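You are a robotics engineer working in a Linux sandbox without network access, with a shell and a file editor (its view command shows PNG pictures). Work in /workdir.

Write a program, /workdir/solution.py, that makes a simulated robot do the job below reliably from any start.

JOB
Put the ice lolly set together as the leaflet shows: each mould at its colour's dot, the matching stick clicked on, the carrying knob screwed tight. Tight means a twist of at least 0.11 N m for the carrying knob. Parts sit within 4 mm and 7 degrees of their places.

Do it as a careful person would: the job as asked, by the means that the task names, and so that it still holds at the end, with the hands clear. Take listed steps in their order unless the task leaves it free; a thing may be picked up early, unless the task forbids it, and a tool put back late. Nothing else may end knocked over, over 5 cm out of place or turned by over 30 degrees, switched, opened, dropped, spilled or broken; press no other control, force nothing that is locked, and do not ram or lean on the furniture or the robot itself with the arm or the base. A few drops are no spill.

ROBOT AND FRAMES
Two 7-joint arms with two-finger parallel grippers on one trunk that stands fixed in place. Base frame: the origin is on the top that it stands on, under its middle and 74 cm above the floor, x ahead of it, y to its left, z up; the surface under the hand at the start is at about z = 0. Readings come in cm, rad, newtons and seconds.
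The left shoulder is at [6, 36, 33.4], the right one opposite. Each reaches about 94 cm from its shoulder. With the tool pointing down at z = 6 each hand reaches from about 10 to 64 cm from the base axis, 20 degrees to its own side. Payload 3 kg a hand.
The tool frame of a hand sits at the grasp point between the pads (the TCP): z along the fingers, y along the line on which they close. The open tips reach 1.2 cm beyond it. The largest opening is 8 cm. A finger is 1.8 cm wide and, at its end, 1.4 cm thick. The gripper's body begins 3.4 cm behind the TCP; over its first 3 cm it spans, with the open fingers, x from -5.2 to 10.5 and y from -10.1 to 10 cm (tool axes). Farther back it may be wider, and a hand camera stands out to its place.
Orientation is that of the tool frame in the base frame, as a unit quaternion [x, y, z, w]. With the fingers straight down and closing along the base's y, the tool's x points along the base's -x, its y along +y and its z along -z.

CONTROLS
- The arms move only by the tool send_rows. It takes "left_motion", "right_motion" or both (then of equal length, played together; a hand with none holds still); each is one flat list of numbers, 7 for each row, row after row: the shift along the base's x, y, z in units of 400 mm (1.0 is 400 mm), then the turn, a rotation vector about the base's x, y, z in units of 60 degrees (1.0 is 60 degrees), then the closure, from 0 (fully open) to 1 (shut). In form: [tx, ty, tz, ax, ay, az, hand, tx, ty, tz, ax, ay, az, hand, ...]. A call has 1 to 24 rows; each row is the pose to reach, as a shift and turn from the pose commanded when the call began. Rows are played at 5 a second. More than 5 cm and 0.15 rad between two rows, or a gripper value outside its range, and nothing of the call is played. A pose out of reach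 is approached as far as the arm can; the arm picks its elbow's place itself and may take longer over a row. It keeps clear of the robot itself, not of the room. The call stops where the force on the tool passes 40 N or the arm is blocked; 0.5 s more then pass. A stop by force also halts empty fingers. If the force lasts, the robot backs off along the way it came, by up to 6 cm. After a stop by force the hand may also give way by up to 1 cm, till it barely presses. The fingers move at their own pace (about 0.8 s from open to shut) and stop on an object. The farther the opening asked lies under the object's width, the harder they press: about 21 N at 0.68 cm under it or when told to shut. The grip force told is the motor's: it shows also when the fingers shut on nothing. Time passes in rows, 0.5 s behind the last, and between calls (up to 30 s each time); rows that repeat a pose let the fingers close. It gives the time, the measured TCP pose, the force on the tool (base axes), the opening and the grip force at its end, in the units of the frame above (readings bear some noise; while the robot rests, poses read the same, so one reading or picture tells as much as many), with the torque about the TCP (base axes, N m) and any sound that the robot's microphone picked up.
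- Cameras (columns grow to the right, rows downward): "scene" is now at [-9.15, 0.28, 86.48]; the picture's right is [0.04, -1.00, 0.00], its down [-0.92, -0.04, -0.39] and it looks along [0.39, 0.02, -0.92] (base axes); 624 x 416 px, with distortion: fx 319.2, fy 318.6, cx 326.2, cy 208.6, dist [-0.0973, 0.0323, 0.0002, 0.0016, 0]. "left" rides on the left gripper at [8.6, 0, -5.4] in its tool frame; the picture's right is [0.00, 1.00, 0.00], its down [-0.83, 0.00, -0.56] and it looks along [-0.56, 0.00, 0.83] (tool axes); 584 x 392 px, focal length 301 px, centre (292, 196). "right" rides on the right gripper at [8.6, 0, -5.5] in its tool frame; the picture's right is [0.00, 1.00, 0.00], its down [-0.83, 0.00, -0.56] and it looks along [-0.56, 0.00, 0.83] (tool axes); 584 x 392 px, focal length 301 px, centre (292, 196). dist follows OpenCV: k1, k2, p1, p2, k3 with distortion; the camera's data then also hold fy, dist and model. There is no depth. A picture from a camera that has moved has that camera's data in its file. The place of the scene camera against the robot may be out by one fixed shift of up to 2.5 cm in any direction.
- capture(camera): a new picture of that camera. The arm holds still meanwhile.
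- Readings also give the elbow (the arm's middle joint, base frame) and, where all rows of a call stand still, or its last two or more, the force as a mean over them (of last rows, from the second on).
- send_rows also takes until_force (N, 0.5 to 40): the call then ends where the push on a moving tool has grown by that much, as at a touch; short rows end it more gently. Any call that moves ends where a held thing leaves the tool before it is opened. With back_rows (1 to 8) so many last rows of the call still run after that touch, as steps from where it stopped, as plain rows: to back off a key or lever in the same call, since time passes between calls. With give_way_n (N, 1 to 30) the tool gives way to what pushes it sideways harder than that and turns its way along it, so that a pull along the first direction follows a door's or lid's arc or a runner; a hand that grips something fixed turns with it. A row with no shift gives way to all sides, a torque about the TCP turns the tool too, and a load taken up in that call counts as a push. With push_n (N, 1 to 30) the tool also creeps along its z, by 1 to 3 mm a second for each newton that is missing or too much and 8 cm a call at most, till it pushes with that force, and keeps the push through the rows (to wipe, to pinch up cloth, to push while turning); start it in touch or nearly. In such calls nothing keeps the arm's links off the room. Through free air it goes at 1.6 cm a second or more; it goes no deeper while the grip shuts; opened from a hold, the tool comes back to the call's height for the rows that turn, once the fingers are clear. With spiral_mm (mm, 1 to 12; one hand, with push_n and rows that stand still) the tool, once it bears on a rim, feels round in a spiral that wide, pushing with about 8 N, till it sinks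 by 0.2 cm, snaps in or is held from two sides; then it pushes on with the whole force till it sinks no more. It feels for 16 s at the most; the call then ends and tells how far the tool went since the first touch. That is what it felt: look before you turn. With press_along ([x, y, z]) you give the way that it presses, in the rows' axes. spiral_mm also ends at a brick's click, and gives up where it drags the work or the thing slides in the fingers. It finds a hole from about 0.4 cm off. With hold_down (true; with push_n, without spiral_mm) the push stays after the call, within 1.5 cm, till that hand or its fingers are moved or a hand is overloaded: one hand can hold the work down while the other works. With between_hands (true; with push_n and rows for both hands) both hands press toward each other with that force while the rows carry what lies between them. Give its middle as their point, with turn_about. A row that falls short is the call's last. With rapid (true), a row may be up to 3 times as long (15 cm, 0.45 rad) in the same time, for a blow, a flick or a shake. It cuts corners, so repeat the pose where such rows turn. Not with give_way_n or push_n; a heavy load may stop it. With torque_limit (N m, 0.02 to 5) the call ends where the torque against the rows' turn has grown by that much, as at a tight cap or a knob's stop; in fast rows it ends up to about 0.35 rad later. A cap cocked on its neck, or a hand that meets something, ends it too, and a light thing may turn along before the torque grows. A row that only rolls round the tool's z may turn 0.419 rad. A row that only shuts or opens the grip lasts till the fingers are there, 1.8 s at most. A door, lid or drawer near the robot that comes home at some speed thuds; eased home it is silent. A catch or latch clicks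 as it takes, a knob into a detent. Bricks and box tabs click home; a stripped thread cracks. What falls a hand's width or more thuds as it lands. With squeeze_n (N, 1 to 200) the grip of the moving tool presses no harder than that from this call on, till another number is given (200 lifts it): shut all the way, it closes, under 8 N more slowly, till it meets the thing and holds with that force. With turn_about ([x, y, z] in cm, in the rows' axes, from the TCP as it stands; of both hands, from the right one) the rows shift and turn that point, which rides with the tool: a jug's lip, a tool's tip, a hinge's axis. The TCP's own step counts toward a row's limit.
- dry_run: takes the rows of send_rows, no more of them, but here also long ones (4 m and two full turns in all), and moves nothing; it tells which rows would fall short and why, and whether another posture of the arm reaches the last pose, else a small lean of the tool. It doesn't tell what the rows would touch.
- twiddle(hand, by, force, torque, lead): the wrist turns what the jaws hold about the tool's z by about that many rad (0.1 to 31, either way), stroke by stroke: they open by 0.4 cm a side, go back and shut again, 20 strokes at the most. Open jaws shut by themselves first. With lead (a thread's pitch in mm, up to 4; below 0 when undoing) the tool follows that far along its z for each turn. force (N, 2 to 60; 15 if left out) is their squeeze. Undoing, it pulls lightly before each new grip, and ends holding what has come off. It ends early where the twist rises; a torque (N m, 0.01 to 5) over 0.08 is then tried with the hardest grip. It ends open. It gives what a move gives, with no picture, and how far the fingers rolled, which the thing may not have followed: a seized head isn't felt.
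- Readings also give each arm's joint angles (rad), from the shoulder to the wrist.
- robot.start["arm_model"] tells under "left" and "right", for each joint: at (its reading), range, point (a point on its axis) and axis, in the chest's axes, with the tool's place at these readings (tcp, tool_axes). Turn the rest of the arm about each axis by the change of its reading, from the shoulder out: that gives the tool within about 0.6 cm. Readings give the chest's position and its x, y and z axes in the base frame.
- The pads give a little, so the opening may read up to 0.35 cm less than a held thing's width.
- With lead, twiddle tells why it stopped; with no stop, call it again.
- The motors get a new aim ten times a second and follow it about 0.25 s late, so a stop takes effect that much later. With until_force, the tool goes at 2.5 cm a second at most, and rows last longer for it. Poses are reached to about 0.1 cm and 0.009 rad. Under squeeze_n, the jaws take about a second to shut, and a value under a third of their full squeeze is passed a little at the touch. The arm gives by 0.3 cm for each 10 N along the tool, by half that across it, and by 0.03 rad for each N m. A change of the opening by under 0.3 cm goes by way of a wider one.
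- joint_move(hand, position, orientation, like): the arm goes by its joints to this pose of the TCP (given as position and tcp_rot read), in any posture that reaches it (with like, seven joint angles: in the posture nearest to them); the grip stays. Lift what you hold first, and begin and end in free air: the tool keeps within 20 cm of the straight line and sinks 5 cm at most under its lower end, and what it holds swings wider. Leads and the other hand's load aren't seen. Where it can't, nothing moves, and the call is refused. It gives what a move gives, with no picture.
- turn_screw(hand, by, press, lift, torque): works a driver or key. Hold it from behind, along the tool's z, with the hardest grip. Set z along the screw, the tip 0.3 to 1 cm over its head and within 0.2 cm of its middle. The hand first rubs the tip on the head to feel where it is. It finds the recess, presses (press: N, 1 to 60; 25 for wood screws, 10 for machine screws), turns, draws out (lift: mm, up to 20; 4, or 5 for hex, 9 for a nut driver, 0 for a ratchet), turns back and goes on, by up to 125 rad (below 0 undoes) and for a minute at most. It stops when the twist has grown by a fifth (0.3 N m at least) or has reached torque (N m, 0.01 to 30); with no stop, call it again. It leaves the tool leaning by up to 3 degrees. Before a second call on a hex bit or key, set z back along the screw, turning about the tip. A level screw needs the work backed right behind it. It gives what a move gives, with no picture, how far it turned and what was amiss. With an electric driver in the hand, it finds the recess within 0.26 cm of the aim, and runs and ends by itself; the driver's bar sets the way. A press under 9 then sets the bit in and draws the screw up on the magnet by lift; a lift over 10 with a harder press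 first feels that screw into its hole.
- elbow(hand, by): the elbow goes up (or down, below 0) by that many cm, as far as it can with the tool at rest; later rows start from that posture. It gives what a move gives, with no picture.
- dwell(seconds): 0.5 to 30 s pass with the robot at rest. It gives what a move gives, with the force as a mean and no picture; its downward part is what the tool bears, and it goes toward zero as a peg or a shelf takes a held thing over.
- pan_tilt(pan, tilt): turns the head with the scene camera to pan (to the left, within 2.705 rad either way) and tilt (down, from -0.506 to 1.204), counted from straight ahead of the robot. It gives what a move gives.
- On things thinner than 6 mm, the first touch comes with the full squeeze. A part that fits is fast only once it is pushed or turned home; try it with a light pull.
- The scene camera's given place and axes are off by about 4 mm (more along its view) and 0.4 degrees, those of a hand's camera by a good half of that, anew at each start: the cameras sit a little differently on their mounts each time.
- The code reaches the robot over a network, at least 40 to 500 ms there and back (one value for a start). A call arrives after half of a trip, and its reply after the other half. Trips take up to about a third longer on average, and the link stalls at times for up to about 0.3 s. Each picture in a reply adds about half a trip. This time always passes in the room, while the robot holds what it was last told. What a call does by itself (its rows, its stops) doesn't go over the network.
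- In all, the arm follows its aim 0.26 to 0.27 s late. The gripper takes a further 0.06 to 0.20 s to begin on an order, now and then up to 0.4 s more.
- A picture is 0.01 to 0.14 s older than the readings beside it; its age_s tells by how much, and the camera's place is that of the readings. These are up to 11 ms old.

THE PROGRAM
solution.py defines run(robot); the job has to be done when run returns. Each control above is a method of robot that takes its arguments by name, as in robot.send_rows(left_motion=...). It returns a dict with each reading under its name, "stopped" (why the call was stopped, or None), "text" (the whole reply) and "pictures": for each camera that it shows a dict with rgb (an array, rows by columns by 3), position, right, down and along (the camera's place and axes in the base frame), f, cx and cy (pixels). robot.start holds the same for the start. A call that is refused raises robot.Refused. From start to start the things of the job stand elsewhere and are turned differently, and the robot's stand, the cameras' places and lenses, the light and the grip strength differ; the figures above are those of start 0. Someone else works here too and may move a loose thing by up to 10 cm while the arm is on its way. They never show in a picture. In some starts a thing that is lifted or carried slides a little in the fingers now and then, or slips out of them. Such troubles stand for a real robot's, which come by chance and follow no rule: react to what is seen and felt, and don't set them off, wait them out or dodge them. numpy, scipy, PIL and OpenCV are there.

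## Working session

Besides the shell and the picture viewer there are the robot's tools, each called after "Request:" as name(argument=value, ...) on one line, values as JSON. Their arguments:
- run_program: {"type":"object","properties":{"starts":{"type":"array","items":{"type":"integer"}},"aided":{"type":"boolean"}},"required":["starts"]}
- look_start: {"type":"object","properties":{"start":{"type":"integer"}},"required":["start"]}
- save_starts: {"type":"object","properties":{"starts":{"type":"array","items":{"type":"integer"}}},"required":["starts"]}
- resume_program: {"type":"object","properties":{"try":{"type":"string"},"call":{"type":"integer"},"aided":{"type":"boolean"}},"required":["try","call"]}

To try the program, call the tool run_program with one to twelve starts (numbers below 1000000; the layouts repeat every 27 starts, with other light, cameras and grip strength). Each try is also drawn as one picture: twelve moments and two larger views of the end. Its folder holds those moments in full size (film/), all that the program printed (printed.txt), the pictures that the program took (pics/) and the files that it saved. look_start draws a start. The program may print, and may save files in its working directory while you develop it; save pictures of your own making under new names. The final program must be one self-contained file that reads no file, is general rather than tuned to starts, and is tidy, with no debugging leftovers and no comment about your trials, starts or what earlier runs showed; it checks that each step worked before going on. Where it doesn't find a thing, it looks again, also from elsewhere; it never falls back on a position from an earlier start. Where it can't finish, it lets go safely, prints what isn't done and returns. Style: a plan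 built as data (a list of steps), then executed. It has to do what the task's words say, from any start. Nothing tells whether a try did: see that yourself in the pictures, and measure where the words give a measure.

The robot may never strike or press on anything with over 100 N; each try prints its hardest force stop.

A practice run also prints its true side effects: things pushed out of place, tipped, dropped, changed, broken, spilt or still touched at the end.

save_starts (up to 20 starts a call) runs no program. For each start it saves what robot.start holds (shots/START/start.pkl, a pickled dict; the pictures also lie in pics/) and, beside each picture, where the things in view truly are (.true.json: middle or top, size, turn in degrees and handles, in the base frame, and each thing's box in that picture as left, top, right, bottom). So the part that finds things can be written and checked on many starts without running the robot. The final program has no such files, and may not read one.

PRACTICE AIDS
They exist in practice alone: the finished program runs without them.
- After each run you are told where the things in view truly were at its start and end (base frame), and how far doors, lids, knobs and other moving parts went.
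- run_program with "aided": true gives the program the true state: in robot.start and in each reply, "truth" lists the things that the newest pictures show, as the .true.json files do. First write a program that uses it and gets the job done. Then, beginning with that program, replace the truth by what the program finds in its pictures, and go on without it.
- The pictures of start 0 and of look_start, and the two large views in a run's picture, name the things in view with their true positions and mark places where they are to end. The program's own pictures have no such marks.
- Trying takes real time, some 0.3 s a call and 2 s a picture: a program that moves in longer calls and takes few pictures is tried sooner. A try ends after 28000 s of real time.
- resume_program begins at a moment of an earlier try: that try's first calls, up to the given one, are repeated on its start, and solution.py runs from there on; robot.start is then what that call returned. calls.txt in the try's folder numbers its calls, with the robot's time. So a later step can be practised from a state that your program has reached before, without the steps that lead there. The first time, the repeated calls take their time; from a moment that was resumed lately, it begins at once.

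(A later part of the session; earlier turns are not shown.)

```bash
cd /workdir && cat src/50_finding.py src/55_scene.py
```

```text
# ----------------------------------------------------------------------------
# Finding things in a set of pictures.
# ----------------------------------------------------------------------------

class Volume:
    """A grid of points and what each picture shows at them."""

    def __init__(self, views, low, high, step, solids=None):
        self.views, self.low, self.step = views, np.array(low, float), step
        self.points = np.stack(np.meshgrid(*[np.arange(a, b, step, dtype=np.float32) for a, b in zip(low, high)],
                                           indexing="ij"), -1)
        self.pixels, self.shown = [], []
        for view in views:
            pixels, depth = view.project(self.points)
            shown = view.frames(pixels) & (depth > 3) & (sample(view.unmasked(), pixels) > 0.9)
            if solids:
                shown[shown] = ~solids.hides(view.eye(), self.points[shown])
            self.pixels.append(np.float32(pixels[shown]))
            self.shown.append(shown)
        self.count = np.sum(self.shown, 0)

    def gather(self, image_of, blur, combine=np.add):
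        """The sum, or another combination, of one image for each picture."""
        result = np.zeros(self.count.shape, np.float32)
        for view, pixels, shown in zip(self.views, self.pixels, self.shown):
            image = cv2.GaussianBlur(image_of(view), (0, 0), blur)
            result[shown] = combine(result[shown], sample(image, pixels))
        return result

    def somewhere(self, image_of, blur=1.5):
        """High where at least one picture has it, and a half where none sees the point."""
        return np.where(self.count > 0, self.gather(image_of, blur, np.maximum), 0.5).astype(np.float32)

    def scan(self, values, centres, turns, probes):
        """The mean of values at the probes, for each centre and each turn of the probes about it."""
        strides = np.array([values.shape[1] * values.shape[2], values.shape[2], 1])
        offsets = (np.rint(apply(turns, probes) / self.step) @ strides).astype(np.int32)
        bases = (np.rint((centres - self.low) / self.step) @ strides).astype(np.int32)
        return np.array([values.take(base + offsets, mode="clip").mean(-1) for base in bases])


def lattice(xs, ys, zs):
    return np.array(list(itertools.product(xs, ys, zs)), float)


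def best_of(scores, centres, turns):
    centre, which = np.unravel_index(scores.argmax(), scores.shape)
    return shift(centres[centre]) @ turns[which], scores.max()


def find_rack(views):
    """The rack: a white plate with wood around it and a dot of each colour at its place."""
    top = Volume(views, (-8, -48, RACK_TOP), (70, 48, RACK_TOP + 0.1), 0.3)
    white = top.somewhere(lambda view: view.map("white"), 0.7)
    wood = top.somewhere(lambda view: view.map("wood"), 0.7)
    centres = top.points[40:-40:2, 40:-40:2][white[40:-40:2, 40:-40:2] > 0.4]
    if not len(centres):
        return None
    turns = turn(2, np.radians(np.arange(0, 360, 4)))
    scores = (top.scan(white - wood, centres, turns, lattice((-10.4, -3.6, 3.6, 10.4), (-5.9, 0, 5.9), [0]))
              + top.scan(wood, centres, turns, lattice((-12.4, 12.4), (-5, 0, 5), [0])))
    dots = 0
    for colour in COLOURS:
        share = top.gather(lambda view: view.map(colour), 0.7) / (top.count + 1)
        dots = dots + top.scan(np.minimum(share, 0.5) / 3, centres, turns, RACK_DOTS[colour][None] * [1, 1, 0])
    centre, which = np.unravel_index((scores + 3 * dots).argmax(), scores.shape)
    return shift(centres[centre] * [1, 1, 0]) @ turns[which] if dots[centre, which] > 0.4 else None


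def dot_edges(views, rack, solids, reach):
    edges = [Edges(view, DOTS[colour], colour, rack, solids, reach) for view in views for colour in COLOURS]
    return [found for found in edges if len(found.points) > 8 and found.weights.mean() > 0.5]


def calibrate(views, lenses, rack, solids):
    """Fits the rack's pose and the cameras' seats on their mounts to the dots; gives that pose."""
    spread = np.concatenate([ON_TABLE] + [MOUNT_SPREAD] * len(lenses))
    for reach in (0.8, 0.4, 0.2, 0.15):
        edges, seats = dot_edges(views, rack, solids, reach), [lens.offset for lens in lenses]

        def misses(step):
            for lens, seat, part in zip(lenses, seats, step[6:].reshape(-1, 6)):
                lens.offset = nudged(seat, part)
            moved = nudged(rack, step[:6])
            return np.concatenate([found.misses(moved) for found in edges])

        prior = np.concatenate([np.zeros(6)] + [difference(seat, np.eye(4)) for seat in seats])
        step = settle(lambda steps: np.array([misses(step) for step in steps]),
                      np.concatenate([found.weights for found in edges]), spread, prior, max(0.6, 4 * reach))
        misses(step)
        rack = nudged(rack, step[:6])
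    return rack


def find_table(views):
    """Where the wood ends at the back, at the right and at the left."""
    top = Volume(views, (0, -90, 0), (95, 90, 0.1), 0.25)
    wood = top.gather(lambda view: view.map("wood"), 0.7, np.maximum)[..., 0]
    seen = top.count[..., 0] > 0

    def end(axis, sign, beyond):
        share = (wood.sum(1 - axis) / (seen.sum(1 - axis) + 20))[::sign]
        places = np.moveaxis(top.points[..., 0, axis], axis, 0)[::sign, 0]
        drop = np.convolve(share, np.repeat([-1, 1], 6), "same")
        return places[np.argmax(drop * (sign * places > beyond))]

    return end(0, 1, 55), end(1, -1, 48), end(1, 1, 45)


def find_stand(volume, taken):
    """The drying stand: a grey plate with wood to be seen around it."""
    grey = 1 - volume.somewhere(lambda view: view.map("wood"))
    grey *= volume.somewhere(lambda view: np.maximum(view.map("white"), view.map("any")))
    centres = volume.points[:, :, round(STAND_TOP / volume.step)]
    centres = centres[grey[:, :, round(STAND_TOP / volume.step)] > 0.6]
    centres = centres[(taken.distances(centres).min(-1) > 6) & (np.abs(centres[:, 1]) < 60)]
    if not len(centres):
        return None
    turns = turn(2, np.radians(np.arange(0, 180, 4)))
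    inside = lattice(np.linspace(-11.3, 11.3, 7), np.linspace(-7.3, 7.3, 5), [0])
    around = np.concatenate([lattice(np.linspace(-11, 11, 6), (-10.3, 10.3), [0]),
                             lattice((-14.3, 14.3), np.linspace(-7, 7, 4), [0])])
    scores = volume.scan(grey, centres, turns, inside) - 0.6 * volume.scan(grey, centres, turns, around)
    T, score = best_of(scores, centres * [1, 1, 0], turns)
    return fit(volume.views, [(STAND, "white")], T, taken, ON_TABLE, (1.5, 1.0, 0.5, 0.3))[0] if score > 0.55 else None


def find_leaflet(volume):
    """The leaflet: a large sloping face, turned to the robot, through which no wood is seen."""
    solid = 1 - volume.somewhere(lambda view: view.map("wood"))
    other = volume.somewhere(lambda view: 1 - view.map("paper"))
    centres = lattice(np.arange(35, 72), np.arange(-30, 31), [0])
    turns = turn(2, np.radians(np.arange(-114, -65, 3)))
    slope = LEAFLET_TOP - LEAFLET_FOOT
    face = np.array([LEAFLET_FOOT + up * slope + [x, 0, 0]
                     for up in (0.04, 0.12, 0.3, 0.6) for x in np.linspace(-19.8, 19.8, 9)])
    before = lattice(np.linspace(-19, 19, 9), [LEAFLET_FOOT[1] - 1.5], [0])
    beside = np.array([LEAFLET_FOOT + up * slope + [x, 0, 0] for up in (0.02, 0.1, 0.2, 0.3) for x in (-22.4, 22.4)])
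    scores = (volume.scan(solid, centres, turns, face) + 0.3 * volume.scan(1 - other, centres, turns, face)
              + 0.5 * volume.scan(other, centres, turns, before) + 0.5 * volume.scan(other, centres, turns, beside))
    T, _ = best_of(scores, centres, turns)
    return fit(volume.views, [(LEAFLET, "paper")], T, Boxes(), ON_TABLE, (1.5, 1.0, 0.6))[0]


def find_heaps(volume, left_edge):
    """Boxes for the large patches of colour on the table, such as clothes."""
    heaps = Boxes()
    layer = round(2 / volume.step)
    for colour in COLOURS:
        share = volume.gather(lambda view: view.map(colour), 1.5)[:, :, layer] / np.maximum(volume.count[:, :, layer], 1)
        patches = ndimage.binary_opening((share > 0.55) & (volume.points[:, :, layer, 1] < left_edge - 1), np.ones((5, 5)))
        labels, count = ndimage.label(patches)
        for label in range(1, count + 1):
            xy = volume.points[:, :, layer, :2][labels == label]
            if len(xy) * volume.step ** 2 > 80:
                variances, axes = np.linalg.eigh(np.cov(xy.T))
                a, b = 2 * np.sqrt(variances)
                spans = [(-u * a, u * a, -v * b, v * b, 0, top)
                         for u, v, top in ((0.85, 0.35, 4), (0.35, 0.85, 4), (0.62, 0.62, 8.5))]
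                heaps += Boxes.spanning(*spans).at(flat_pose(*xy.mean(0), np.arctan2(axes[1, 0], axes[0, 0])))
    return heaps


def spread_out(points, count):
    chosen = [points[0]]
    distance = np.full(len(points), np.inf)
    for _ in range(count - 1):
        distance = np.minimum(distance, length(points - chosen[-1]))
        chosen.append(points[distance.argmax()])
    return np.array(chosen)


@functools.cache
def probes(shape):
    """Points within a shape, and points a little outside it."""
    points = lattice(*[np.arange(-reach, reach + 0.01, 0.15) for reach in (3.9, 3.0, 6.3)])
    distance = shape.boxes.distances(points).min(-1)
    return spread_out(points[distance < -0.12], 36), spread_out(points[np.abs(distance - 0.9) < 0.1], 44)


def presence(volume, colour, solids):
    """The share of the pictures that show a colour at each point.

    Those that cannot tell count less: another part is in front or, for white, no wood is behind.
    """
    if colour == "white":
        unclear = {view: view.covered(solids) for view in volume.views}
    else:
        unclear = {view: np.maximum(view.map("any") - view.map(colour), 0) for view in volume.views}
    hits = volume.gather(lambda view: view.specks(colour) * (1 - unclear[view]), 0.7)
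    return (hits + 0.1) / (volume.count - 0.7 * volume.gather(unclear.get, 0.7) + 0.4)


def sightings(volume, agreement, most=3):
    """The places where the pictures agree best."""
    strength = ndimage.gaussian_filter(agreement ** 3 * (volume.count > 1), 1.2 / volume.step, mode="constant")
    places, least = [], max(0.006, 0.1 * strength.max())
    while len(places) < most and strength.max() > least:
        places.append(volume.points.reshape(-1, 3)[strength.argmax()])
        strength[length((volume.points - places[-1]) * [1, 1, 0.5]) < 5.5] = 0
    return places


def lowest(shape, T):
    return apply(T, shape.points)[..., 2].min(-1)


def unlike(shape, A, B):
    """How far the points of a shape lie apart in two poses, whichever way round it is."""
    points = shape.boxes.corners().reshape(-1, 3) * ([0, 0, 1] if shape.is_round else 1)
    return np.minimum(*[length(apply(A, points * [s, s, 1]) - apply(B, points)).max(-1) for s in (1, -1)])


def guesses(volume, values, shape, centres, turns, most):
    """The most promising poses of a shape, all different."""
    inside, outside = probes(shape)
    scores = volume.scan(values, centres, turns, inside) - 0.7 * volume.scan(values, centres, turns, outside)
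    scores[centres[:, 2:] + lowest(shape, turns) < -0.6] = -1
    centre, which = np.unravel_index(np.argsort(-scores, None)[:400], scores.shape)
    poses, chosen = shift(centres[centre]) @ turns[which], []
    while len(poses) and len(chosen) < most:
        chosen.append(poses[0])
        poses = poses[unlike(shape, poses, poses[0]) > 2.2]
    return chosen


def fit_part(views, part, T, solids, reaches=(0.8, 0.5, 0.3, 0.2, 0.15)):
    """A part's pose near T, and how well it matches.  A pose within another thing matches less."""
    solids, found = solids.near(T[:3, 3], 40), []
    if T[2, 2] > 0.9995:
        found.append(fit(views, part.outlines()[-1:], T, solids, UPRIGHT, reaches) + (0.0,))
        T, reaches = found[0][0], reaches[1:]
    found.append(fit(views, part.outlines(), T, solids, ANY_POSE, reaches) + (0.03 * len(found),))
    T, edges, _ = max(found, key=lambda one: match(one[1]) - one[2])
    points = apply(T, probes(part.shape)[0])
    if T[2, 2] > 0.97:
        points = points[points[:, 2] > T[2, 3] + 1.2]
    within = (solids.distances(points).min(-1, initial=9) < -0.15).mean()
    return T, match(edges) - within - 0.3 * max(0, -0.3 - lowest(part.shape, T))


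def find_part(views, part, place, solids, upright):
    """The best pose of a part near a place, upright or lying anyhow; its match; the views used."""
    steps, count = np.arange(-3, 3.1), 1 if part.shape.is_round else 6
    if upright:
        turns, most = turn(2, np.arange(2 * count) * np.pi / (2 * count)), 1
        offsets = lattice(steps * 0.7, steps * 0.7, part.shape.heights)
    else:
        turns = frame_along(sphere_points(130), EX)[:, None] @ turn(2, np.arange(count) * np.pi / count)
        turns, most = turns.reshape(-1, 4, 4), 8
        offsets = lattice(steps, steps, np.arange(1.3, 6.5) + max(0, place[2] - 7))
    views = sorted((view for view in views if view.frames(view.project(place)[0], -10)),
                   key=lambda view: length(view.eye() - place))[:6]
    volume = Volume(views, (*place[:2] - 9, -1), (*place[:2] + 9, 17), 0.45, solids.near(place, 12))
    values = presence(volume, part.colour, solids) ** 1.5
    poses = guesses(volume, values, part.shape, place * [1, 1, 0] + offsets, turns, most)
    if len(poses) > 3:
        rough = [fit_part(views, part, T, solids, (1.2, 0.8, 0.5)) for T in poses]
        poses = [T for T, _ in sorted(rough, key=lambda one: -one[1])[:3]]
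    return max((fit_part(views, part, T, solids) + (views,) for T in poses), key=lambda one: one[1])
# ----------------------------------------------------------------------------
# What is known of the room.
# ----------------------------------------------------------------------------

HEAD = Boxes.spanning((-5.3, 5.3, -5.3, 5.3, 0, 8), (-11, 7.5, -3, 3, 7, 12), (-12, 2.2, -2.5, 2.5, 10, 95))
COLUMN = joined(Boxes.spanning((-5.8, 5.8, -2.4, 2.4, -33, 0)).at(turn(2, k * np.pi / 4)) for k in range(4))
UNSEEN = Boxes.spanning((16, 100, -100, 100, 0, 27))
GOOD_MATCH, POOR_MATCH = 0.6, 0.3


class Scene:
    def __init__(self, start):
        self.rack, self.stand, self.leaflet = Thing("rack", RACK), Thing("stand", STAND), Thing("leaflet", LEAFLET)
        parts = [Part(f"{colour} {kind}", shape, colour, shift(RACK_SLOTS[colour] + height * EZ))
                 for kind, shape, height in (("mould", MOULD, 4.5), ("stick", STICK, 7.6)) for colour in COLOURS]
        self.parts = {part.name: part for part in parts + [Part("knob", KNOB, "white", shift(0, 0, 10.15))]}
        self.head = HEAD.at(turn(2, start["head pan, tilt"][0]))
        arms = [Arm(start["arm_model"][name], start["chest position"]) for name in HANDS]
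        self.feet = joined(arm.foot + COLUMN.at(shift(arm.shoulder)) for arm in arms)
        self.back, self.right, self.left = 66.0, -52.0, 50.0
        self.heaps, self.unseen, self.outdated = Boxes(), UNSEEN, True

    def furniture(self):
        """The table, the walls with the window's sill and handle, and the large things on it."""
        back, right = self.back + 0.8, self.right - 1.5
        room = Boxes.spanning((-100, 100, -100, 100, -10, 0), (back, 110, -100, 100, 0, 200),
                              (-100, 100, -110, right, 0, 200), (back - 6.5, back, -100, 100, 17, 25),
                              (back - 7, back, -100, 100, 52, 72))
        return room + self.head + joined(thing.solids() for thing in (self.rack, self.stand, self.leaflet))

    def solids(self, without=()):
        loose = [part.solids() for part in self.parts.values() if part not in without]
        return self.furniture() + self.unseen + joined(loose + [self.heaps] * (self.heaps not in without))

    def in_rack(self, without=()):
        return joined(part.solids() for part in self.parts.values() if part.is_set and part not in without)

    def move_rack(self, T):
        for part in self.parts.values():
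            if part.is_set:
                part.pose = T @ inverse(self.rack.pose) @ part.pose
        self.rack.pose = T

    def find_furniture(self, views):
        self.back, self.right, self.left = find_table(views)
        volume = Volume(views, (-5, -80, 0), (85, 80, 20), 1.0)
        self.leaflet.pose = find_leaflet(volume)
        self.stand.pose = find_stand(volume, self.rack.solids() + self.leaflet.solids() + self.feet)
        self.heaps, self.unseen = find_heaps(volume, self.left), Boxes()

    def find_parts(self, views, wanted):
        """Looks for upright parts first, since they hide and explain much of the rest."""
        fixed = self.furniture() + self.heaps + self.feet
        volume = Volume(views, (-8, self.right, 0.5), (self.back, self.left + 12, 13), 1.0, fixed[1:])
        free = fixed.distances(volume.points).min(-1) > 0.3
        agreement = {colour: presence(volume, colour, fixed) * free for colour in {part.colour for part in wanted}}
        for upright in (True, False):
            for part in wanted:
                twins = joined(other.solids() for other in self.parts.values()
                               if other is not part and other.colour == part.colour and other.match > GOOD_MATCH)
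                apart_from_twins = twins.distances(volume.points).min(-1, initial=9) > 1.5
                for place in sightings(volume, agreement[part.colour] * apart_from_twins):
                    if part.match < GOOD_MATCH + 0.08:
                        self.find_near(views, part, place, upright)

    def find_near(self, views, part, place, upright):
        doubtful = [other for other in self.parts.values() if other is part or other.match < GOOD_MATCH]
        found = find_part(views, part, place, self.solids(doubtful), upright)
        if found[1] > max(part.match, POOR_MATCH):
            part.pose, part.match, part.views = found
```

```bash
cd /workdir && cat src/60_robot.py src/65_planning.py
```

```text
# ----------------------------------------------------------------------------
# Driving the robot.
# ----------------------------------------------------------------------------

RESTING = np.array([0.0, -0.25, 0.0, 1.55, 0.0, 1.45, 0.0])


class Trouble(Exception):
    """Something went other than planned."""


class NoWay(Trouble):
    """An arm cannot get to where it should; nothing else has happened."""


class Hand:
    """One arm with its gripper and camera, as last read.

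    aim is the pose last commanded; held is the pose of the load in the tool's frame, and
    release the opening that lets go of it.
    """

    def __init__(self, name, start):
        self.name, self.lens = name, Lens()
        self.arm = Arm(start["arm_model"][name], np.array(start["chest position"]))
        self.read(start)
        self.aim, self.closure = self.tool, 0.0
        self.load, self.held, self.release = None, np.eye(4), WIDEST
        self.barred = []

    def read(self, reply):
        self.q = np.array(reply[self.name + "_joint angles"])
        self.tool = pose(Rotation.from_quat(reply[self.name + "_tcp_rot"]).as_matrix(),
                         reply[self.name + "_position"])
        self.opening = reply[self.name + "_opening"]
        self.torque = np.array(reply[self.name + "_wrist_torque"])

    def carried(self, without=None):
        """The gripper and its load, in the tool's frame."""
        boxes = gripper(self.opening)
        return boxes if self.load in (None, without) else boxes + self.load.shape.boxes.at(self.held)

    def outline(self, without=None):
        """The arm and all it carries as boxes, for telling what they hide."""
        frames = self.arm.frames(self.q)
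        links = Boxes(frames[BALL_LINK] @ shift(self.arm.ball_places), np.outer(BALL_RADIUS, [0.9] * 3))
        return links + self.arm.foot + self.carried(without).at(self.tool)

    def unbarred(self, q):
        """Which postures are unlike those that the arm would not go to."""
        return np.abs(q[:, None] - np.reshape(self.barred, (-1, 7))).max(-1).min(-1, initial=9) > 0.2


class Robot:
    """Moves the two hands clear of each other and of what the scene holds."""

    def __init__(self, link, scene):
        self.link, self.scene = link, scene
        self.hands = [Hand(name, link.start) for name in HANDS]
        self.dice = np.random.default_rng(0)

    def other(self, hand):
        return self.hands[hand is self.hands[0]]

    def holder(self, part):
        return next((hand for hand in self.hands if hand.load is part), None)

    def call(self, control, **arguments):
        reply = getattr(self.link, control)(**arguments)
        for hand in self.hands:
            hand.read(reply)
        return reply

    def picture(self, hand, of_load=None):
        picture = self.link.capture(camera=hand.name)["pictures"][hand.name]
        return View(picture, hand.tool, hand.lens, joined(either.outline(of_load) for either in self.hands))

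    def space(self, hand, carried, other_at=RESTING, without=()):
        """The hand's space with the other arm in some posture, or with only that arm's root."""
        other = self.other(hand)
        solids = self.scene.solids(without) + other.arm.foot
        frames = other.arm.frames(RESTING if other_at is None else other_at)
        if other_at is None:
            return Space(hand.arm, carried, solids, other.arm.balls(frames)[ROOT_BALLS])
        return Space(hand.arm, carried, solids + other.carried().at(frames[6]), other.arm.balls(frames))

    def travel(self, hand, goal, tool=None):
        """Goes through free air to a posture; tool is the exact pose wanted there."""
        for _ in range(4):
            space = self.space(hand, hand.carried(), self.other(hand).q)
            way = space.route(hand.q, goal, self.dice, hand.barred)
            if way is None:
                hand.barred.append(goal)
                break
            legs = [q for a, b in zip([hand.q] + way, way) for q in space.legs(a, b)]
            tools = [hand.arm.tool(q) for q in legs]
            tools[-1] = tools[-1] if tool is None else tool
            if all(self.swing(hand, q, T) for q, T in zip(legs, tools)):
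                return
            if not hand.unbarred(goal[None]):
                break
        raise NoWay(f"no way for the {hand.name} arm")

    def swing(self, hand, q, tool):
        try:
            reply = self.call("joint_move", hand=hand.name, position=tool[:3, 3].tolist(), like=q.tolist(),
                              orientation=Rotation.from_matrix(tool[:3, :3]).as_quat().tolist())
        except self.link.Refused:
            hand.barred.append(q)
            return False
        hand.aim = hand.tool if reply["stopped"] else tool
        if reply["stopped"]:
            raise Trouble(f"the {hand.name} arm was stopped: {reply['stopped']}")
        return True

    def rest(self, hand):
        if np.abs(hand.q - RESTING).max() > 0.15:
            self.travel(hand, RESTING)

    def go(self, hand, goal, tool=None):
        """Travels with the other arm out of the way."""
        self.rest(self.other(hand))
        self.travel(hand, goal, tool)

    def rows(self, hand, poses, **options):
        """Plays poses as rows."""
        steps = difference(hand.aim, np.array(poses)) / np.repeat([40.0, np.pi / 3], 3)
        rows = np.column_stack([steps, np.full(len(steps), hand.closure)])
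        reply = self.call("send_rows", **{hand.name + "_motion": rows.ravel().tolist()}, **options)
        hand.aim = hand.tool if reply["stopped"] or "push_n" in options else poses[-1]
        return reply

    def glide(self, hand, goal, step=1.5, **options):
        """Moves the tool in a straight line and lets it come to rest; gives the last reply."""
        move = difference(hand.aim, goal)
        count = int(max(length(move[:3]) / step, length(move[3:]) / 0.08)) + 1
        poses = list(nudged(hand.aim, np.linspace(0, 1, count + 1)[1:, None] * move)) + [goal]
        for first in range(0, len(poses), 24):
            reply = self.rows(hand, poses[first:first + 24], **options)
            if reply["stopped"]:
                break
        return reply

    def jaws(self, hand, opening, **options):
        hand.closure = float(np.clip(1 - opening / WIDEST, 0, 1))
        return self.rows(hand, [hand.aim], **options)
# ----------------------------------------------------------------------------
# Choosing grips.  Costs are in no unit: 0 is as easy as can be, 2 is about
# the bother of passing a part to the other hand.
# ----------------------------------------------------------------------------

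HOVER, RISE, PASSING_COST = 5.0, 8.0, 2.0
MEETING_PLACES = np.array([(34, -12, 26), (34, 12, 26), (38, 0, 36)], float)

# Where a shape may be held: the point, the axis along which the fingers close, the width
# there, the cost, and by how many degrees the pads may be askew and still get a hold.
GRIP_SITES = {
    MOULD: [((0, 0, 3.6), EY, 2.5, 0.0, 30), ((0, 0, 3.6), EX, 4.5, 0.6, 15),
            ((0, 0, -1.6), EY, 2.15, 0.2, 30), ((0, 0, -1.6), EX, 4.15, 0.3, 15)],
    STICK: [((0, 0, 3.3), EY, 1.2, 0.0, 45), ((0, 0, 3.1), EX, 2.2, 0.7, 30),
            ((0, 0, -2.0), EY, 0.3, 0.1, 45), ((0, 0, -3.4), EY, 0.3, 0.2, 45),
            ((0, 0, -2.0), EX, 1.2, 0.3, 30), ((0, 0, -3.4), EX, 1.2, 0.4, 30),
            ((0, 0, 1.1), EY, 3.2, 1.5, 15), ((0, 0, 1.1), EX, 5.4, 1.5, 15),
            ((-2.25, 0, 0.8), EZ, 1.0, 1.0, 30), ((2.25, 0, 0.8), EZ, 1.0, 1.0, 30),
            ((0, -1.35, 1.1), EZ, 0.4, 0.5, 45), ((0, 1.35, 1.1), EZ, 0.4, 0.5, 45)],
    KNOB: [((0, 0, 4.4), EY, 3.1, 0.0, 15), ((0, 0, 0.3), EY, 1.2, 0.2, 45), ((0, 0, -2.3), EY, 1.2, 0.3, 45)]}

# tool is in the part's frame; short is how far the TCP stays back from the point that is held.
GRIP = np.dtype([("tool", float, (4, 4)), ("width", float), ("opening", float), ("short", float),
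                 ("cost", float), ("play", float), ("number", int)])


def swept(tool, opening):
    """The gripper on its way in to a pose."""
    return [gripper(opening).at(backed(tool, by)) for by in (0, HOVER / 2, HOVER)]


def least_gap(solids, sweep):
    return np.min([solids.gap(boxes, 1.5) for boxes in sweep], 0)


def tightness(gap, least=0.1):
    return np.where(gap < least, np.inf, 2.5 * np.maximum(0.8 - gap, 0))


@functools.cache
def grips_of(shape):
    """All the grips with the pads flat on a shape."""
    grips = []
    for point, axis, width, cost, play in GRIP_SITES[shape]:
        ahead = EX if axis is EZ else -EZ
        site = pose(np.stack([np.cross(axis, ahead), axis, ahead], -1), point)
        for pitch, flip, short in itertools.product(np.radians(np.arange(0, 360, 15)), (0, np.pi), (0, 0.5, 0.9)):
            tool = backed(site @ turn(1, pitch) @ turn(2, flip), short)
            if least_gap(shape.boxes, swept(tool, width + 1.4) + [gripper(width + 0.3).at(tool)]) > 0.05:
                for spin in np.radians(np.arange(0, 180, 30) if shape.is_round else [0]):
                    grips.append((turn(2, spin) @ tool, width, width + 1.4, short, cost + 1.6 * short,
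                                  np.radians(play + 1), len(grips)))
    return np.array(grips, GRIP).view(np.recarray)


@functools.cache
def askew_grips(shape):
    """The grips, and the same turned a little off.  Closing the pads squares the part up again."""
    spins = np.concatenate([[0 * EX]] + [ring(np.radians(15 * k), 0, 4 + 4 * k)[:, [0, 2, 1]] for k in (1, 2, 3)])
    number, which = np.nonzero(length(spins) < grips_of(shape).play[:, None])
    grips, angle = grips_of(shape)[number], length(spins[which])
    contact = shift(np.outer(grips.short, EZ))
    grips.tool = grips.tool @ contact @ pose(rotation_of(spins[which])) @ inverse(contact)
    grips.opening = np.minimum(grips.opening + 2.2 * angle, WIDEST - 0.1)
    grips.cost += 2.2 * angle / np.sqrt(grips.play)
    return grips


@functools.cache
def room_for(shape, number):
    """Which grips leave room for the other hand to take the grip of that number."""
    grips = grips_of(shape)
    return least_gap(joined(swept(grips.tool[number], grips.opening[number])), swept(grips.tool, grips.opening)) > 0.8


class Planner:
    def __init__(self, robot):
        self.robot, self.scene = robot, robot.scene

    def reach(self, hand, paths, without=(), other_at=RESTING):
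        q, cost = self.robot.space(hand, GRIPPER_BODY, other_at, without).reach(paths)
        return q, np.where(hand.unbarred(q), cost, np.inf)

    def settings(self, hand, part, grips, openings):
        """For each grip: the cost of setting the part in, the posture above its seat, and that seat."""
        count = 6 if part.shape.is_round else 2
        seats = part.seat @ turn(2, np.arange(count) * 2 * np.pi / count)
        tools = (self.scene.rack.pose @ seats @ grips[:, None]).reshape(-1, 4, 4)
        lean = np.arccos(np.clip(-tools[:, 2, 2], -1, 1))
        cost = np.where(lean < (0.3 if part.shape.is_round else 1.1), lean + lean ** 2, np.inf)
        near = self.scene.solids([part]).near(tools[0, :3, 3], 35)
        some = np.flatnonzero(cost < np.inf)
        opening = np.repeat(openings, count)[some]
        sweep = swept(tools[some], opening) + [gripper(opening).at(raised(tools[some], by)) for by in (2, RISE / 2)]
        cost[some] += tightness(least_gap(near, sweep), 0.25)
        some, q = np.flatnonzero(cost < np.inf), np.zeros((len(tools), 7))
        q[some], effort = self.reach(hand, np.stack([backed(tools[some], HOVER), tools[some],
                                                     raised(tools[some], RISE)], 1), [part])
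        cost[some] += effort
        best = cost.reshape(-1, count).argmin(1)
        rows = np.arange(len(grips)) * count + best
        return cost[rows], q[rows], seats[best]

    def onward(self, part):
        """For each hand: what it would cost to get the part to its seat from each of its grips."""
        grips = grips_of(part.shape)
        deep = grips[(grips.short < 0.6) & (grips.cost < 1.0)]
        setting = {hand: self.settings(hand, part, deep.tool, deep.opening)[0] for hand in self.robot.hands}
        costs = {}
        for hand, own in setting.items():
            others = setting[self.robot.other(hand)] + deep.cost
            cost = np.full(len(grips), (own + deep.cost).min() + 2.5 * PASSING_COST)
            cost[deep.number] = np.minimum(cost[deep.number], own)
            for k in np.argsort(others)[:10]:
                cost = np.minimum(cost, np.where(room_for(part.shape, deep.number[k]), others[k] + PASSING_COST, np.inf))
            costs[hand] = cost
        return costs

    def surroundings(self, part):
        """What the fingers must not touch near a part, and what they may brush."""
        lying = [other for other in self.scene.parts.values() if other.pose is not None and other.pose[2, 2] < 0.85]
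        soft = joined(other.solids() for other in lying if other is not part) + self.scene.heaps
        hard = self.scene.solids(lying + [part, self.scene.heaps]) + self.scene.feet
        floor = lowest(part.shape, part.pose)
        if 0.7 < floor < BLOCK_TOP + 0.5 and part.pose[2, 2] < 0.85:
            hard += Boxes.spanning((-9, 9, -9, 9, 0, floor)).at(shift(part.pose[:3, 3] * [1, 1, 0]))
        return hard.near(part.pose[:3, 3], 35), soft

    def way_out(self, part, hard):
        """The shifts that free a part: out of its holder, or from under what overhangs it."""
        if part.pose[2, 2] > 0.85:
            return np.outer((0.25, RISE / 2, RISE), part.pose[:3, 2])
        asides = np.concatenate([[0 * EX]] + [ring(by, 0.25) for by in (2, 4, 7)])
        ways = np.stack([asides, asides + 2.5 * EZ, asides + 5.5 * EZ], 1)
        on_the_way = np.concatenate([ways[:, :1] / 2 + 0.3 * EZ, ways + 0.3 * EZ, ways + 1.5 * EZ], 1)
        gaps = hard.gap(part.shape.boxes.at(shift(on_the_way) @ part.pose)).min(1)
        return ways[(np.minimum(gaps, -0.3) - 0.05 * length(asides)).argmax()]

    def pick(self, part):
        """The best hand and grip for a part, the posture to hover in, and the way out."""
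        hard, soft = self.surroundings(part)
        way_out, onward = self.way_out(part, hard), self.onward(part)
        grips = askew_grips(part.shape)
        tools = part.pose @ grips.tool
        cost = grips.cost + 0.4 * (1 + tools[:, 2, 2])
        for failed in part.failed_grips:
            distance, angle = apart(tools, failed)
            cost += 1.5 * np.exp(-(distance / 2) ** 2 - (angle / 0.5) ** 2)
        hope = cost + np.minimum(*onward.values())[grips.number]
        hope[(tools[:, 2, 2] > 0.1) | (gripper(0).at(tools).T[..., 2, 3].min(-1) < 0.5)] = np.inf
        order, best = np.argsort(hope), (np.inf,)
        for some in np.split(order, np.arange(150, len(order), 150)):
            if hope[some[0]] >= best[0] - 0.1:
                break
            cost[some] += self.crowding(part, grips[some], hard, soft, way_out)
            for hand in self.robot.hands:
                total = cost[some] + onward[hand][grips.number[some]]
                few = np.argsort(total)[:min(50, np.sum(total < best[0]))]
                paths = [shift(by) @ tools[some[few]] for by in way_out[::-1]] + [backed(tools[some[few]], HOVER)]
                q, effort = self.reach(hand, np.stack(paths, 1), [part])
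                if len(few) and (total[few] + effort).min() < best[0]:
                    k = (total[few] + effort).argmin()
                    best = total[few[k]] + effort[k], hand, grips[some[few[k]]], q[k], way_out
        if best[0] == np.inf:
            raise Trouble("no grip that an arm can reach")
        return best[1:]

    @staticmethod
    def crowding(part, grips, hard, soft, way_out):
        """The cost of too little room for each grip, and of a poor view from where it hovers."""
        tools = part.pose @ grips.tool
        cost = tightness(hard.gap(gripper(grips.opening).at(tools), 1.5))
        some = cost < np.inf
        if some.any():
            sweep = swept(tools[some], grips.opening[some])
            carried = [gripper(grips.width[some]).at(shift(by) @ tools[some]) for by in way_out]
            points = apply(part.pose, probes(part.shape)[0])
            eyes = (backed(tools[some], HOVER) @ CAMERA_MOUNT)[:, :3, 3]
            cost[some] = (tightness(least_gap(hard, sweep + carried)) + tightness(least_gap(soft, sweep), -0.8)
                          + np.where(least_gap(part.solids(), sweep) < 0.05, np.inf, 0)
                          + [1.5 * (hard + soft).hides(eye, points).mean() for eye in eyes])
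        return cost

    def passing(self, giver, opening):
        """The other hand's best grip on the giver's load, and both postures and tool poses to meet in."""
        taker, part = self.robot.other(giver), giver.load
        grips = grips_of(part.shape)
        gap = least_gap(joined(swept(inverse(giver.held), opening)), swept(grips.tool, grips.opening))
        cost = grips.cost + self.onward(part)[taker] + np.where(gap < 0.4, np.inf, 0.6 * np.maximum(2 - gap, 0))
        for k in np.argsort(cost)[:min(6, np.sum(cost < np.inf))]:
            meeting = self.meeting(giver, taker, grips[k])
            if meeting:
                return (grips[k],) + meeting
        raise Trouble("the hands cannot meet")

    def meeting(self, giver, taker, grip):
        turns = frame_along(sphere_points(60), EX)[:, None] @ turn(2, np.arange(10) * np.pi / 5)
        places = (shift(MEETING_PLACES)[:, None, None] @ turns).reshape(-1, 4, 4)
        giving, taking = places @ inverse(giver.held), places @ grip.tool
        ease = sum(tools[:, :3, 2] @ [0.1, -0.6 * np.sign(hand.arm.shoulder[1]), -0.8]
                   for hand, tools in ((giver, giving), (taker, taking)))
        some = np.argsort(-ease)[:120]
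        giving, taking = giving[some], taking[some]
        q_giver, giver_cost = self.reach(giver, np.stack([backed(giving, HOVER), giving], 1), other_at=None)
        q_taker, taker_cost = self.reach(taker, np.stack([taking, backed(taking, HOVER)], 1), other_at=None)
        cost = giver_cost + taker_cost + 0.02 * giving[:, 2, 3]
        for k in np.argsort(cost)[:30]:
            if cost[k] == np.inf:
                break
            close = taker.arm.follow(q_taker[k], taking[k])[0]
            space = Space(taker.arm, GRIPPER_BODY, GRIPPER_BODY.at(giving[k]), giver.arm.balls(giver.arm.frames(q_giver[k])))
            if (space.clearance(np.array([q_taker[k], close])).min() > 0.3
                    and self.robot.space(giver, giver.carried()).clearance(q_giver[k, None]) > TRAVEL_MARGIN):
                return q_giver[k], giving[k], q_taker[k], backed(taking[k], HOVER)
        return None
```

```bash
cd /workdir && cat src/70_looking.py src/80_handling.py src/90_plan.py
```

```text
# ----------------------------------------------------------------------------
# Looking with the hand cameras.
# ----------------------------------------------------------------------------

# From where to where the left hand looks over its half of the table; the right does the same.
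OVERVIEW = [((50, 38, 44), (48, 42, 0)), ((34, 42, 42), (24, 42, 0)),
            ((26, 14, 42), (24, 26, 0)), ((46, 6, 42), (38, 6, 0))]
FROM_ELSEWHERE = [((30, 4, 40), (10, 10, 0)), ((26, 26, 40), (46, 30, 0)), ((54, 26, 44), (64, 32, 0)),
                  ((52, 44, 40), (34, 30, 0)), ((28, 46, 42), (8, 54, 0))]
CLOSE = 22.0
IN_HAND = np.array([0.8, 0.12, 0.8, 0.02, 0.25, 0.02])
NEAR_BY = np.array([0.4, 0.4, 0.3, 0.06, 0.06, 0.08])
IN_RACK = np.array([0.3, 0.3, 1e-3, 1e-4, 1e-4, 0.03])


def clarity(edges):
    """Like match, but for however little of the outline is in view; None if that is too little."""
    contrast = np.concatenate([np.zeros(0)] + [found.contrast for found in edges])
    return contrast.mean() if len(contrast) > 20 else None


class Eyes:
    def __init__(self, robot):
        self.robot, self.scene = robot, robot.scene

    def look(self, hands, eyes, target, eye_costs):
        """A picture of the target from one of the eyes, or None if no hand gets there."""
        cameras = frame_along(target - eyes, EY)[:, None] @ turn(2, np.arange(12) * np.pi / 6)
        cameras[..., :3, 3] = eyes[:, None]
        tools = cameras.reshape(-1, 4, 4) @ inverse(CAMERA_MOUNT)
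        options = []
        for hand in hands:
            space = self.robot.space(hand, hand.carried())
            fitting = np.flatnonzero(space.solids.gap(space.carried.at(tools)) > TRAVEL_MARGIN)
            q, index = hand.arm.postures(tools[fitting], margin=0.15)
            cost = hand.arm.awkwardness(q) + 0.2 * length(q - hand.q) + eye_costs[fitting[index] // 12]
            q, cost = q[hand.unbarred(q)], cost[hand.unbarred(q)]
            best = space.cheapest(q, cost)
            if best is not None:
                options.append((cost[best], hand, q[best]))
        for _, hand, q in sorted(options, key=lambda option: option[0]):
            with contextlib.suppress(NoWay):
                self.robot.go(hand, q)
                return self.robot.picture(hand)
        return None

    def look_from(self, hand, eye, target):
        asides = np.concatenate([[0 * EX, 4 * EZ], ring(4, 0, 4), ring(6, 7, 4)])
        view = self.look([hand], eye + asides, np.array(target, float), 0.08 * length(asides))
        return [view] if view else []

    def look_closely(self, part):
        """A picture of a part from near by, from a side that it has not been seen from yet."""
        points, middle = apply(part.pose, probes(part.shape)[0]), part.pose[:3, 3]
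        directions, solids = sphere_points(130)[:39], self.scene.solids([part]) + self.scene.feet
        costs = 1 - directions[:, 2] + [4 * solids.hides(middle + CLOSE * way, points).mean() for way in directions]
        for view in self.close_views(part):
            costs += 2 * ramp(directions @ unit(view.eye() - middle), 0.65, 1)
        return self.look(self.robot.hands, middle + CLOSE * directions, middle, costs)

    @staticmethod
    def close_views(part):
        return [view for view in part.views if length(view.eye() - part.pose[:3, 3]) < CLOSE + 4]

    def sweep(self, outlooks):
        views = []
        for hand in self.robot.hands:
            side = np.array([1, np.sign(hand.arm.shoulder[1]), 1])
            own = [view for eye, target in outlooks for view in self.look_from(hand, side * eye, side * target)]
            if own:
                hand.lens.balance(own)
            views += own
        return views

    def view_rack(self):
        """Pictures of the rack from both of its long sides, with both hands."""
        views = []
        for hand, ahead in zip(self.robot.hands, (1, -1)):
            middle = apply(self.scene.rack.pose, [RACK_TOP * EZ])[0]
            for eye in apply(self.scene.rack.pose, [(5 * ahead, 12, 30), (-5 * ahead, -12, 30)]):
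                views += self.look_from(hand, eye, middle)
        return views

    def survey(self, outlooks):
        """Finds everything anew, and learns how the cameras sit on their mounts."""
        scene, lenses = self.scene, [hand.lens for hand in self.robot.hands]
        for hand in self.robot.hands:
            self.robot.rest(hand)
        scene.unseen, scene.outdated = UNSEEN, True
        views = self.sweep(outlooks)
        rack = find_rack(views)
        if rack is None:
            views += self.sweep(FROM_ELSEWHERE)
            rack = find_rack(views)
        if rack is None:
            raise Trouble("the rack is not to be seen")
        wanted = [part for part in scene.parts.values() if not part.is_set and not self.robot.holder(part)]
        for part in wanted:
            part.forget()
        scene.move_rack(rack)
        scene.move_rack(calibrate(views, lenses, scene.rack.pose, scene.in_rack()))
        scene.find_furniture(views)
        scene.find_parts(views, wanted)
        scene.move_rack(calibrate(views + self.view_rack(), lenses, scene.rack.pose, scene.in_rack()))
        scene.outdated = False

    def lose_track(self, thing):
        self.scene.outdated = True
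        return Trouble(f"the {thing.name} is not where it was")

    def locate(self, part):
        """Makes sure of a part's pose; one that lies about is looked at from near by."""
        if part.pose is None:
            self.survey(OVERVIEW + FROM_ELSEWHERE)
        if part.pose is None:
            raise Trouble(f"the {part.name} is not to be seen")
        for _ in range(4):
            if part.match > GOOD_MATCH and (part.pose[2, 2] > 0.99 or len(self.close_views(part)) > 1):
                return
            view = self.look_closely(part)
            if view is None:
                return
            part.views = part.views + [view]
            part.pose, part.match = fit_part(part.views, part, part.pose, self.scene.solids([part]))
            if part.match < GOOD_MATCH:
                self.scene.find_near(part.views, part, part.pose[:3, 3], upright=False)
            if self.refit(part, view, NEAR_BY / 4)[1] < 0.3:
                raise self.lose_track(part)

    def refit(self, part, view, spread=NEAR_BY):
        """A part's pose in one new picture, and how clearly it is there."""
        standing = part.shape is MOULD and part.pose[2, 2] > 0.99
        T, edges = fit([view], part.outlines()[-1 if standing else 0:], part.pose, self.scene.solids([part]),
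                       spread * ([1, 1, 1, 0.2, 0.2, 1] if standing else 1))
        return T, clarity(edges) or 0.0

    def confirm(self, hand, part):
        """Updates the pose of the part that the hand hovers over."""
        T, seen = self.refit(part, self.robot.picture(hand))
        if seen < 0.45 or unlike(part.shape, T, part.pose) > 2:
            raise self.lose_track(part)
        part.pose = T

    def inspect(self, hand, views):
        """Measures how the load lies in the fingers; the first view is the hand's own.

        Gives how clearly it is there, or None if too little of it would be in view.
        """
        tool, solids = views[0].given @ inverse(CAMERA_MOUNT), self.scene.furniture()
        best = (-1.0, hand.held, None)
        for pitch, x, z in [(0, 0, 0)] + list(itertools.product((0, -0.3, 0.3, -0.6, 0.6), (-0.5, 0.5), (0, 1))):
            guess = tool @ turn(1, pitch) @ shift(x, 0, z) @ hand.held
            T, edges = fit(views, hand.load.outlines(), guess, solids, IN_HAND, frame=tool)
            if match(edges) - 0.1 * abs(pitch) > best[0]:
                best = match(edges) - 0.1 * abs(pitch), inverse(tool) @ T, clarity(edges)
            if best[2] is None or best[2] > 0.7:
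                break
        if best[2] and best[2] > 0.45:
            hand.held = best[1]
        return best[2]

    def find_seat(self, hand, view, seat):
        """Where the load has to go, from a picture taken above its seat."""
        scene, part = self.scene, hand.load
        hiding = scene.in_rack() + part.shape.boxes.at(hand.tool @ hand.held)
        rack, edges = fit([view], [(DOTS[colour], colour) for colour in COLOURS], scene.rack.pose, hiding,
                          IN_RACK, (0.8, 0.4, 0.2, 0.15))
        seen = clarity(edges)
        if seen and seen > 0.4:
            scene.move_rack(rack)
        target = scene.rack.pose @ seat
        if part.shape is STICK:
            mould = scene.parts[f"{part.colour} mould"]
            hiding = scene.in_rack([mould]) + part.shape.boxes.at(hand.tool @ hand.held)
            mould.pose, edges = fit([view], [(MOUTH, part.colour)], scene.rack.pose @ mould.seat, hiding,
                                    IN_RACK * [1, 1, 1, 1, 1, 2], (0.6, 0.4, 0.2, 0.15))
            target, seen = mould.pose @ inverse(mould.seat) @ seat, clarity(edges)
        if not seen or seen < 0.4:
            raise self.lose_track(scene.rack)
        return target

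    def sits_right(self, part, views):
        """Whether pictures show the part in its seat."""
        seat = self.scene.rack.pose @ part.seat
        T, edges = fit(views, part.outlines()[-1:], part.pose, self.scene.in_rack([part]),
                       NEAR_BY * [1, 1, 1, 0.3, 0.3, 1])
        if (clarity(edges) or 0) < 0.35:
            return False
        part.pose = T
        return length(T[:3, 3] - seat[:3, 3]) < 0.4 and unlike(part.shape, T, seat) < 0.8
# ----------------------------------------------------------------------------
# Handling the parts.
# ----------------------------------------------------------------------------

TOUCH = 3.5

# How far above its seat a part begins to fit closely, how far above it comes to rest when
# pushed, and with how many newtons.
Fitting = namedtuple("Fitting", "entry rest push")
FITTINGS = {MOULD: Fitting(4.7, 0.0, 5), STICK: Fitting(0.7, 0.0, 12), KNOB: Fitting(1.3, 0.87, 5)}

KNOB_GRIP, KNOB_OPENING = 4.4, 4.4
TIGHT = 0.18


class Worker:
    def __init__(self, link):
        self.scene = Scene(link.start)
        self.robot = Robot(link, self.scene)
        self.eyes, self.planner = Eyes(self.robot), Planner(self.robot)

    def get_ready(self):
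        """Takes both hands up and back, clear of whatever may stand on the table."""
        for hand in self.robot.hands:
            up = raised(hand.aim, max(0, 36 - hand.aim[2, 3]))
            self.robot.glide(hand, up, step=4)
            if up[0, 3] > 52:
                self.robot.glide(hand, shift(52 - up[0, 3], 0, 2) @ up, step=4)
            self.robot.rest(hand)

    def let_go(self, hand):
        """Opens the fingers and draws them back."""
        self.robot.jaws(hand, hand.release)
        hand.load = None
        self.robot.glide(hand, backed(hand.aim, HOVER))

    def take(self, hand, grip, part_pose):
        """Goes in from hovering and shuts the fingers; backs out if that fails."""
        robot, tool = self.robot, part_pose @ grip.tool
        hand.release = grip.opening
        robot.glide(hand, backed(tool, HOVER))
        reply = robot.glide(hand, tool, step=0.8, until_force=TOUCH)
        if reply["stopped"] and length(hand.tool[:3, 3] - tool[:3, 3]) > 0.35:
            self.let_go(hand)
            raise Trouble("the fingers met something on the way in")
        robot.jaws(hand, 0)
        if grip.width > 0.6 and hand.opening < 0.08:
            self.let_go(hand)
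            raise Trouble("the fingers shut on nothing")

    def pick_up(self, part):
        robot = self.robot
        self.eyes.locate(part)
        hand, grip, posture, way_out = self.planner.pick(part)
        part.failed_grips.append(part.pose @ grip.tool)
        robot.jaws(hand, grip.opening)
        robot.go(hand, posture, backed(part.pose @ grip.tool, HOVER))
        self.eyes.confirm(hand, part)
        if self.planner.surroundings(part)[0].gap(gripper(grip.opening).at(part.pose @ grip.tool)) < -0.1:
            raise Trouble("there is less room than it seemed")
        self.take(hand, grip, part.pose)
        hand.load, hand.held, start = part, inverse(grips_of(part.shape).tool[grip.number]), hand.aim
        part.forget()
        for by in way_out:
            if robot.glide(hand, shift(by) @ start, step=0.8, until_force=10)["stopped"]:
                self.scene.outdated = True
                self.let_go(hand)
                raise Trouble("it did not come away")
        return hand

    def check_load(self, hand, views=None):
        """Measures how the load lies in the fingers; gives it up if that cannot be made out."""
        seen = self.eyes.inspect(hand, views or [self.robot.picture(hand, hand.load)])
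        if seen is not None and seen < 0.45:
            self.put_down(hand)
            raise Trouble("it is not in the fingers as it should be")

    def put_down(self, hand):
        """Lays whatever the fingers hold on a free spot of the table."""
        robot, self.scene.outdated = self.robot, True
        if hand.opening > 0.08:
            spots = lattice(np.arange(20, 50, 3), np.arange(-48, 49, 3), [3])
            room = (self.scene.solids() + self.scene.feet)[1:].distances(spots).min(-1)
            spots = spots[np.argsort(0.02 * length(spots - hand.tool[:3, 3]) + 0.1 * spots[:, 1].clip(10) - room.clip(0, 13))[:8]]
            tools = (shift(spots)[:, None] @ turn(1, np.pi) @ turn(2, np.arange(8) * np.pi / 4)).reshape(-1, 4, 4)
            q, cost = self.planner.reach(hand, np.stack([tools, raised(tools, 10)], 1))
            best = (cost + 0.02 * np.arange(len(cost))).argmin()
            if cost[best] == np.inf:
                raise NoWay("no place to lay it down")
            robot.go(hand, q[best], raised(tools[best], 10))
            robot.glide(hand, raised(tools[best], -1.4), step=0.6, until_force=TOUCH - 1)
        hand.release = min(hand.opening + 2.5, WIDEST)
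        self.let_go(hand)

    def pass_over(self, giver):
        """Gives the load to the other hand, which takes it in a better grip."""
        robot, taker, part = self.robot, self.robot.other(giver), giver.load
        grip, giver_posture, giver_tool, taker_posture, taker_tool = self.planner.passing(giver, giver.release)
        robot.jaws(taker, grip.opening)
        robot.go(giver, giver_posture, giver_tool)
        robot.travel(taker, taker_posture, taker_tool)
        self.check_load(giver, [robot.picture(hand, part) for hand in (giver, taker)])
        tool = giver.tool @ giver.held @ grip.tool
        if gripper(giver.release).at(giver.tool).gap(gripper(grip.opening).at(tool)) < 0.2:
            raise Trouble("it has slid in the fingers")
        self.take(taker, grip, giver.tool @ giver.held)
        taker.load, taker.held = part, inverse(grip.tool)
        self.let_go(giver)
        return taker

    def bring(self, part):
        """Brings a part above its seat in a grip that can set it in; gives the hand and that seat."""
        if self.scene.outdated:
            self.eyes.survey(OVERVIEW)
        hand = self.robot.holder(part) or self.pick_up(part)
        for _ in range(4):
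            self.check_load(hand)
            (cost,), (posture,), (seat,) = self.planner.settings(hand, part, inverse(hand.held)[None], [hand.release])
            if cost < 2.5 * PASSING_COST:
                self.robot.go(hand, posture, raised(self.scene.rack.pose @ seat @ inverse(hand.held), RISE))
                return hand, seat
            hand = self.pass_over(hand)
        raise Trouble("no grip was found to set it in with")

    def lower(self, hand, seat):
        """Lowers the load into its seat and pushes it home; comes back up if it does not go in."""
        robot, part, fitting = self.robot, hand.load, FITTINGS[hand.load.shape]
        view = robot.picture(hand, part)
        self.check_load(hand, [view])
        target = self.eyes.find_seat(hand, view, seat)
        goal = target @ inverse(hand.held)
        if self.scene.in_rack().gap(gripper(hand.release).at(goal)) < 0.1:
            raise Trouble("it has slid in the fingers")
        robot.glide(hand, raised(goal, RISE))
        aim = goal
        if not robot.glide(hand, raised(goal, fitting.entry + 0.5), step=0.5, until_force=TOUCH)["stopped"]:
            aim = shift((hand.aim - hand.tool)[:3, 3] * [1, 1, 0]) @ goal
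            robot.glide(hand, raised(aim, -0.7), step=0.3, until_force=fitting.push)
        if abs(hand.tool[2, 3] - goal[2, 3] - fitting.rest) > 0.35:
            robot.glide(hand, raised(aim, RISE))
            raise Trouble("it did not go into its seat")
        return target

    def set_in(self, part):
        """Sets a mould into the rack, or clicks a stick onto its mould."""
        hand, seat = self.bring(part)
        target = self.lower(hand, seat)
        self.let_go(hand)
        part.pose, part.match, part.is_set = target, 1.0, True
        if not self.eyes.sits_right(part, [self.robot.picture(hand)]):
            part.is_set = False
            raise self.eyes.lose_track(part)

    def screw_on(self, part):
        """Sets the knob on its stud and turns it, stroke by stroke, till it is tight."""
        robot = self.robot
        hand, seat = self.bring(part)
        target = self.lower(hand, seat)
        print("knob on", hand.tool[:3, 3], hand.q)
        part.pose, part.match, part.is_set = target, 1.0, True
# ----------------------------------------------------------------------------
# The job.
# ----------------------------------------------------------------------------

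Step = namedtuple("Step", "action part text")

LEAFLET_ORDER = ("yellow", "orange", "red", "purple", "blue", "green")
PLAN = ([Step(Worker.set_in, f"{colour} mould", f"set the {colour} mould at its dot") for colour in LEAFLET_ORDER]
        + [Step(Worker.set_in, f"{colour} stick", f"click the {colour} stick on") for colour in LEAFLET_ORDER]
        + [Step(Worker.screw_on, "knob", "screw the carrying knob tight")])
ATTEMPTS = 8


def carry_out(worker, step):
    """Tries a step until it has been seen to work; tells whether it has."""
    part = worker.scene.parts[step.part]
    for _ in range(ATTEMPTS):
        if part.is_set:
            break
        try:
            step.action(worker, part)
        except Trouble as trouble:
            print(f"Trying to {step.text}: {trouble}.")
    return part.is_set


def run(robot):
    worker = Worker(robot)
    worker.get_ready()
    all(carry_out(worker, step) for step in PLAN)
    undone = [step.text for step in PLAN if not worker.scene.parts[step.part].is_set]
    print("Not done: " + "; ".join(undone) + "." if undone else "The lolly set is put together.")
```

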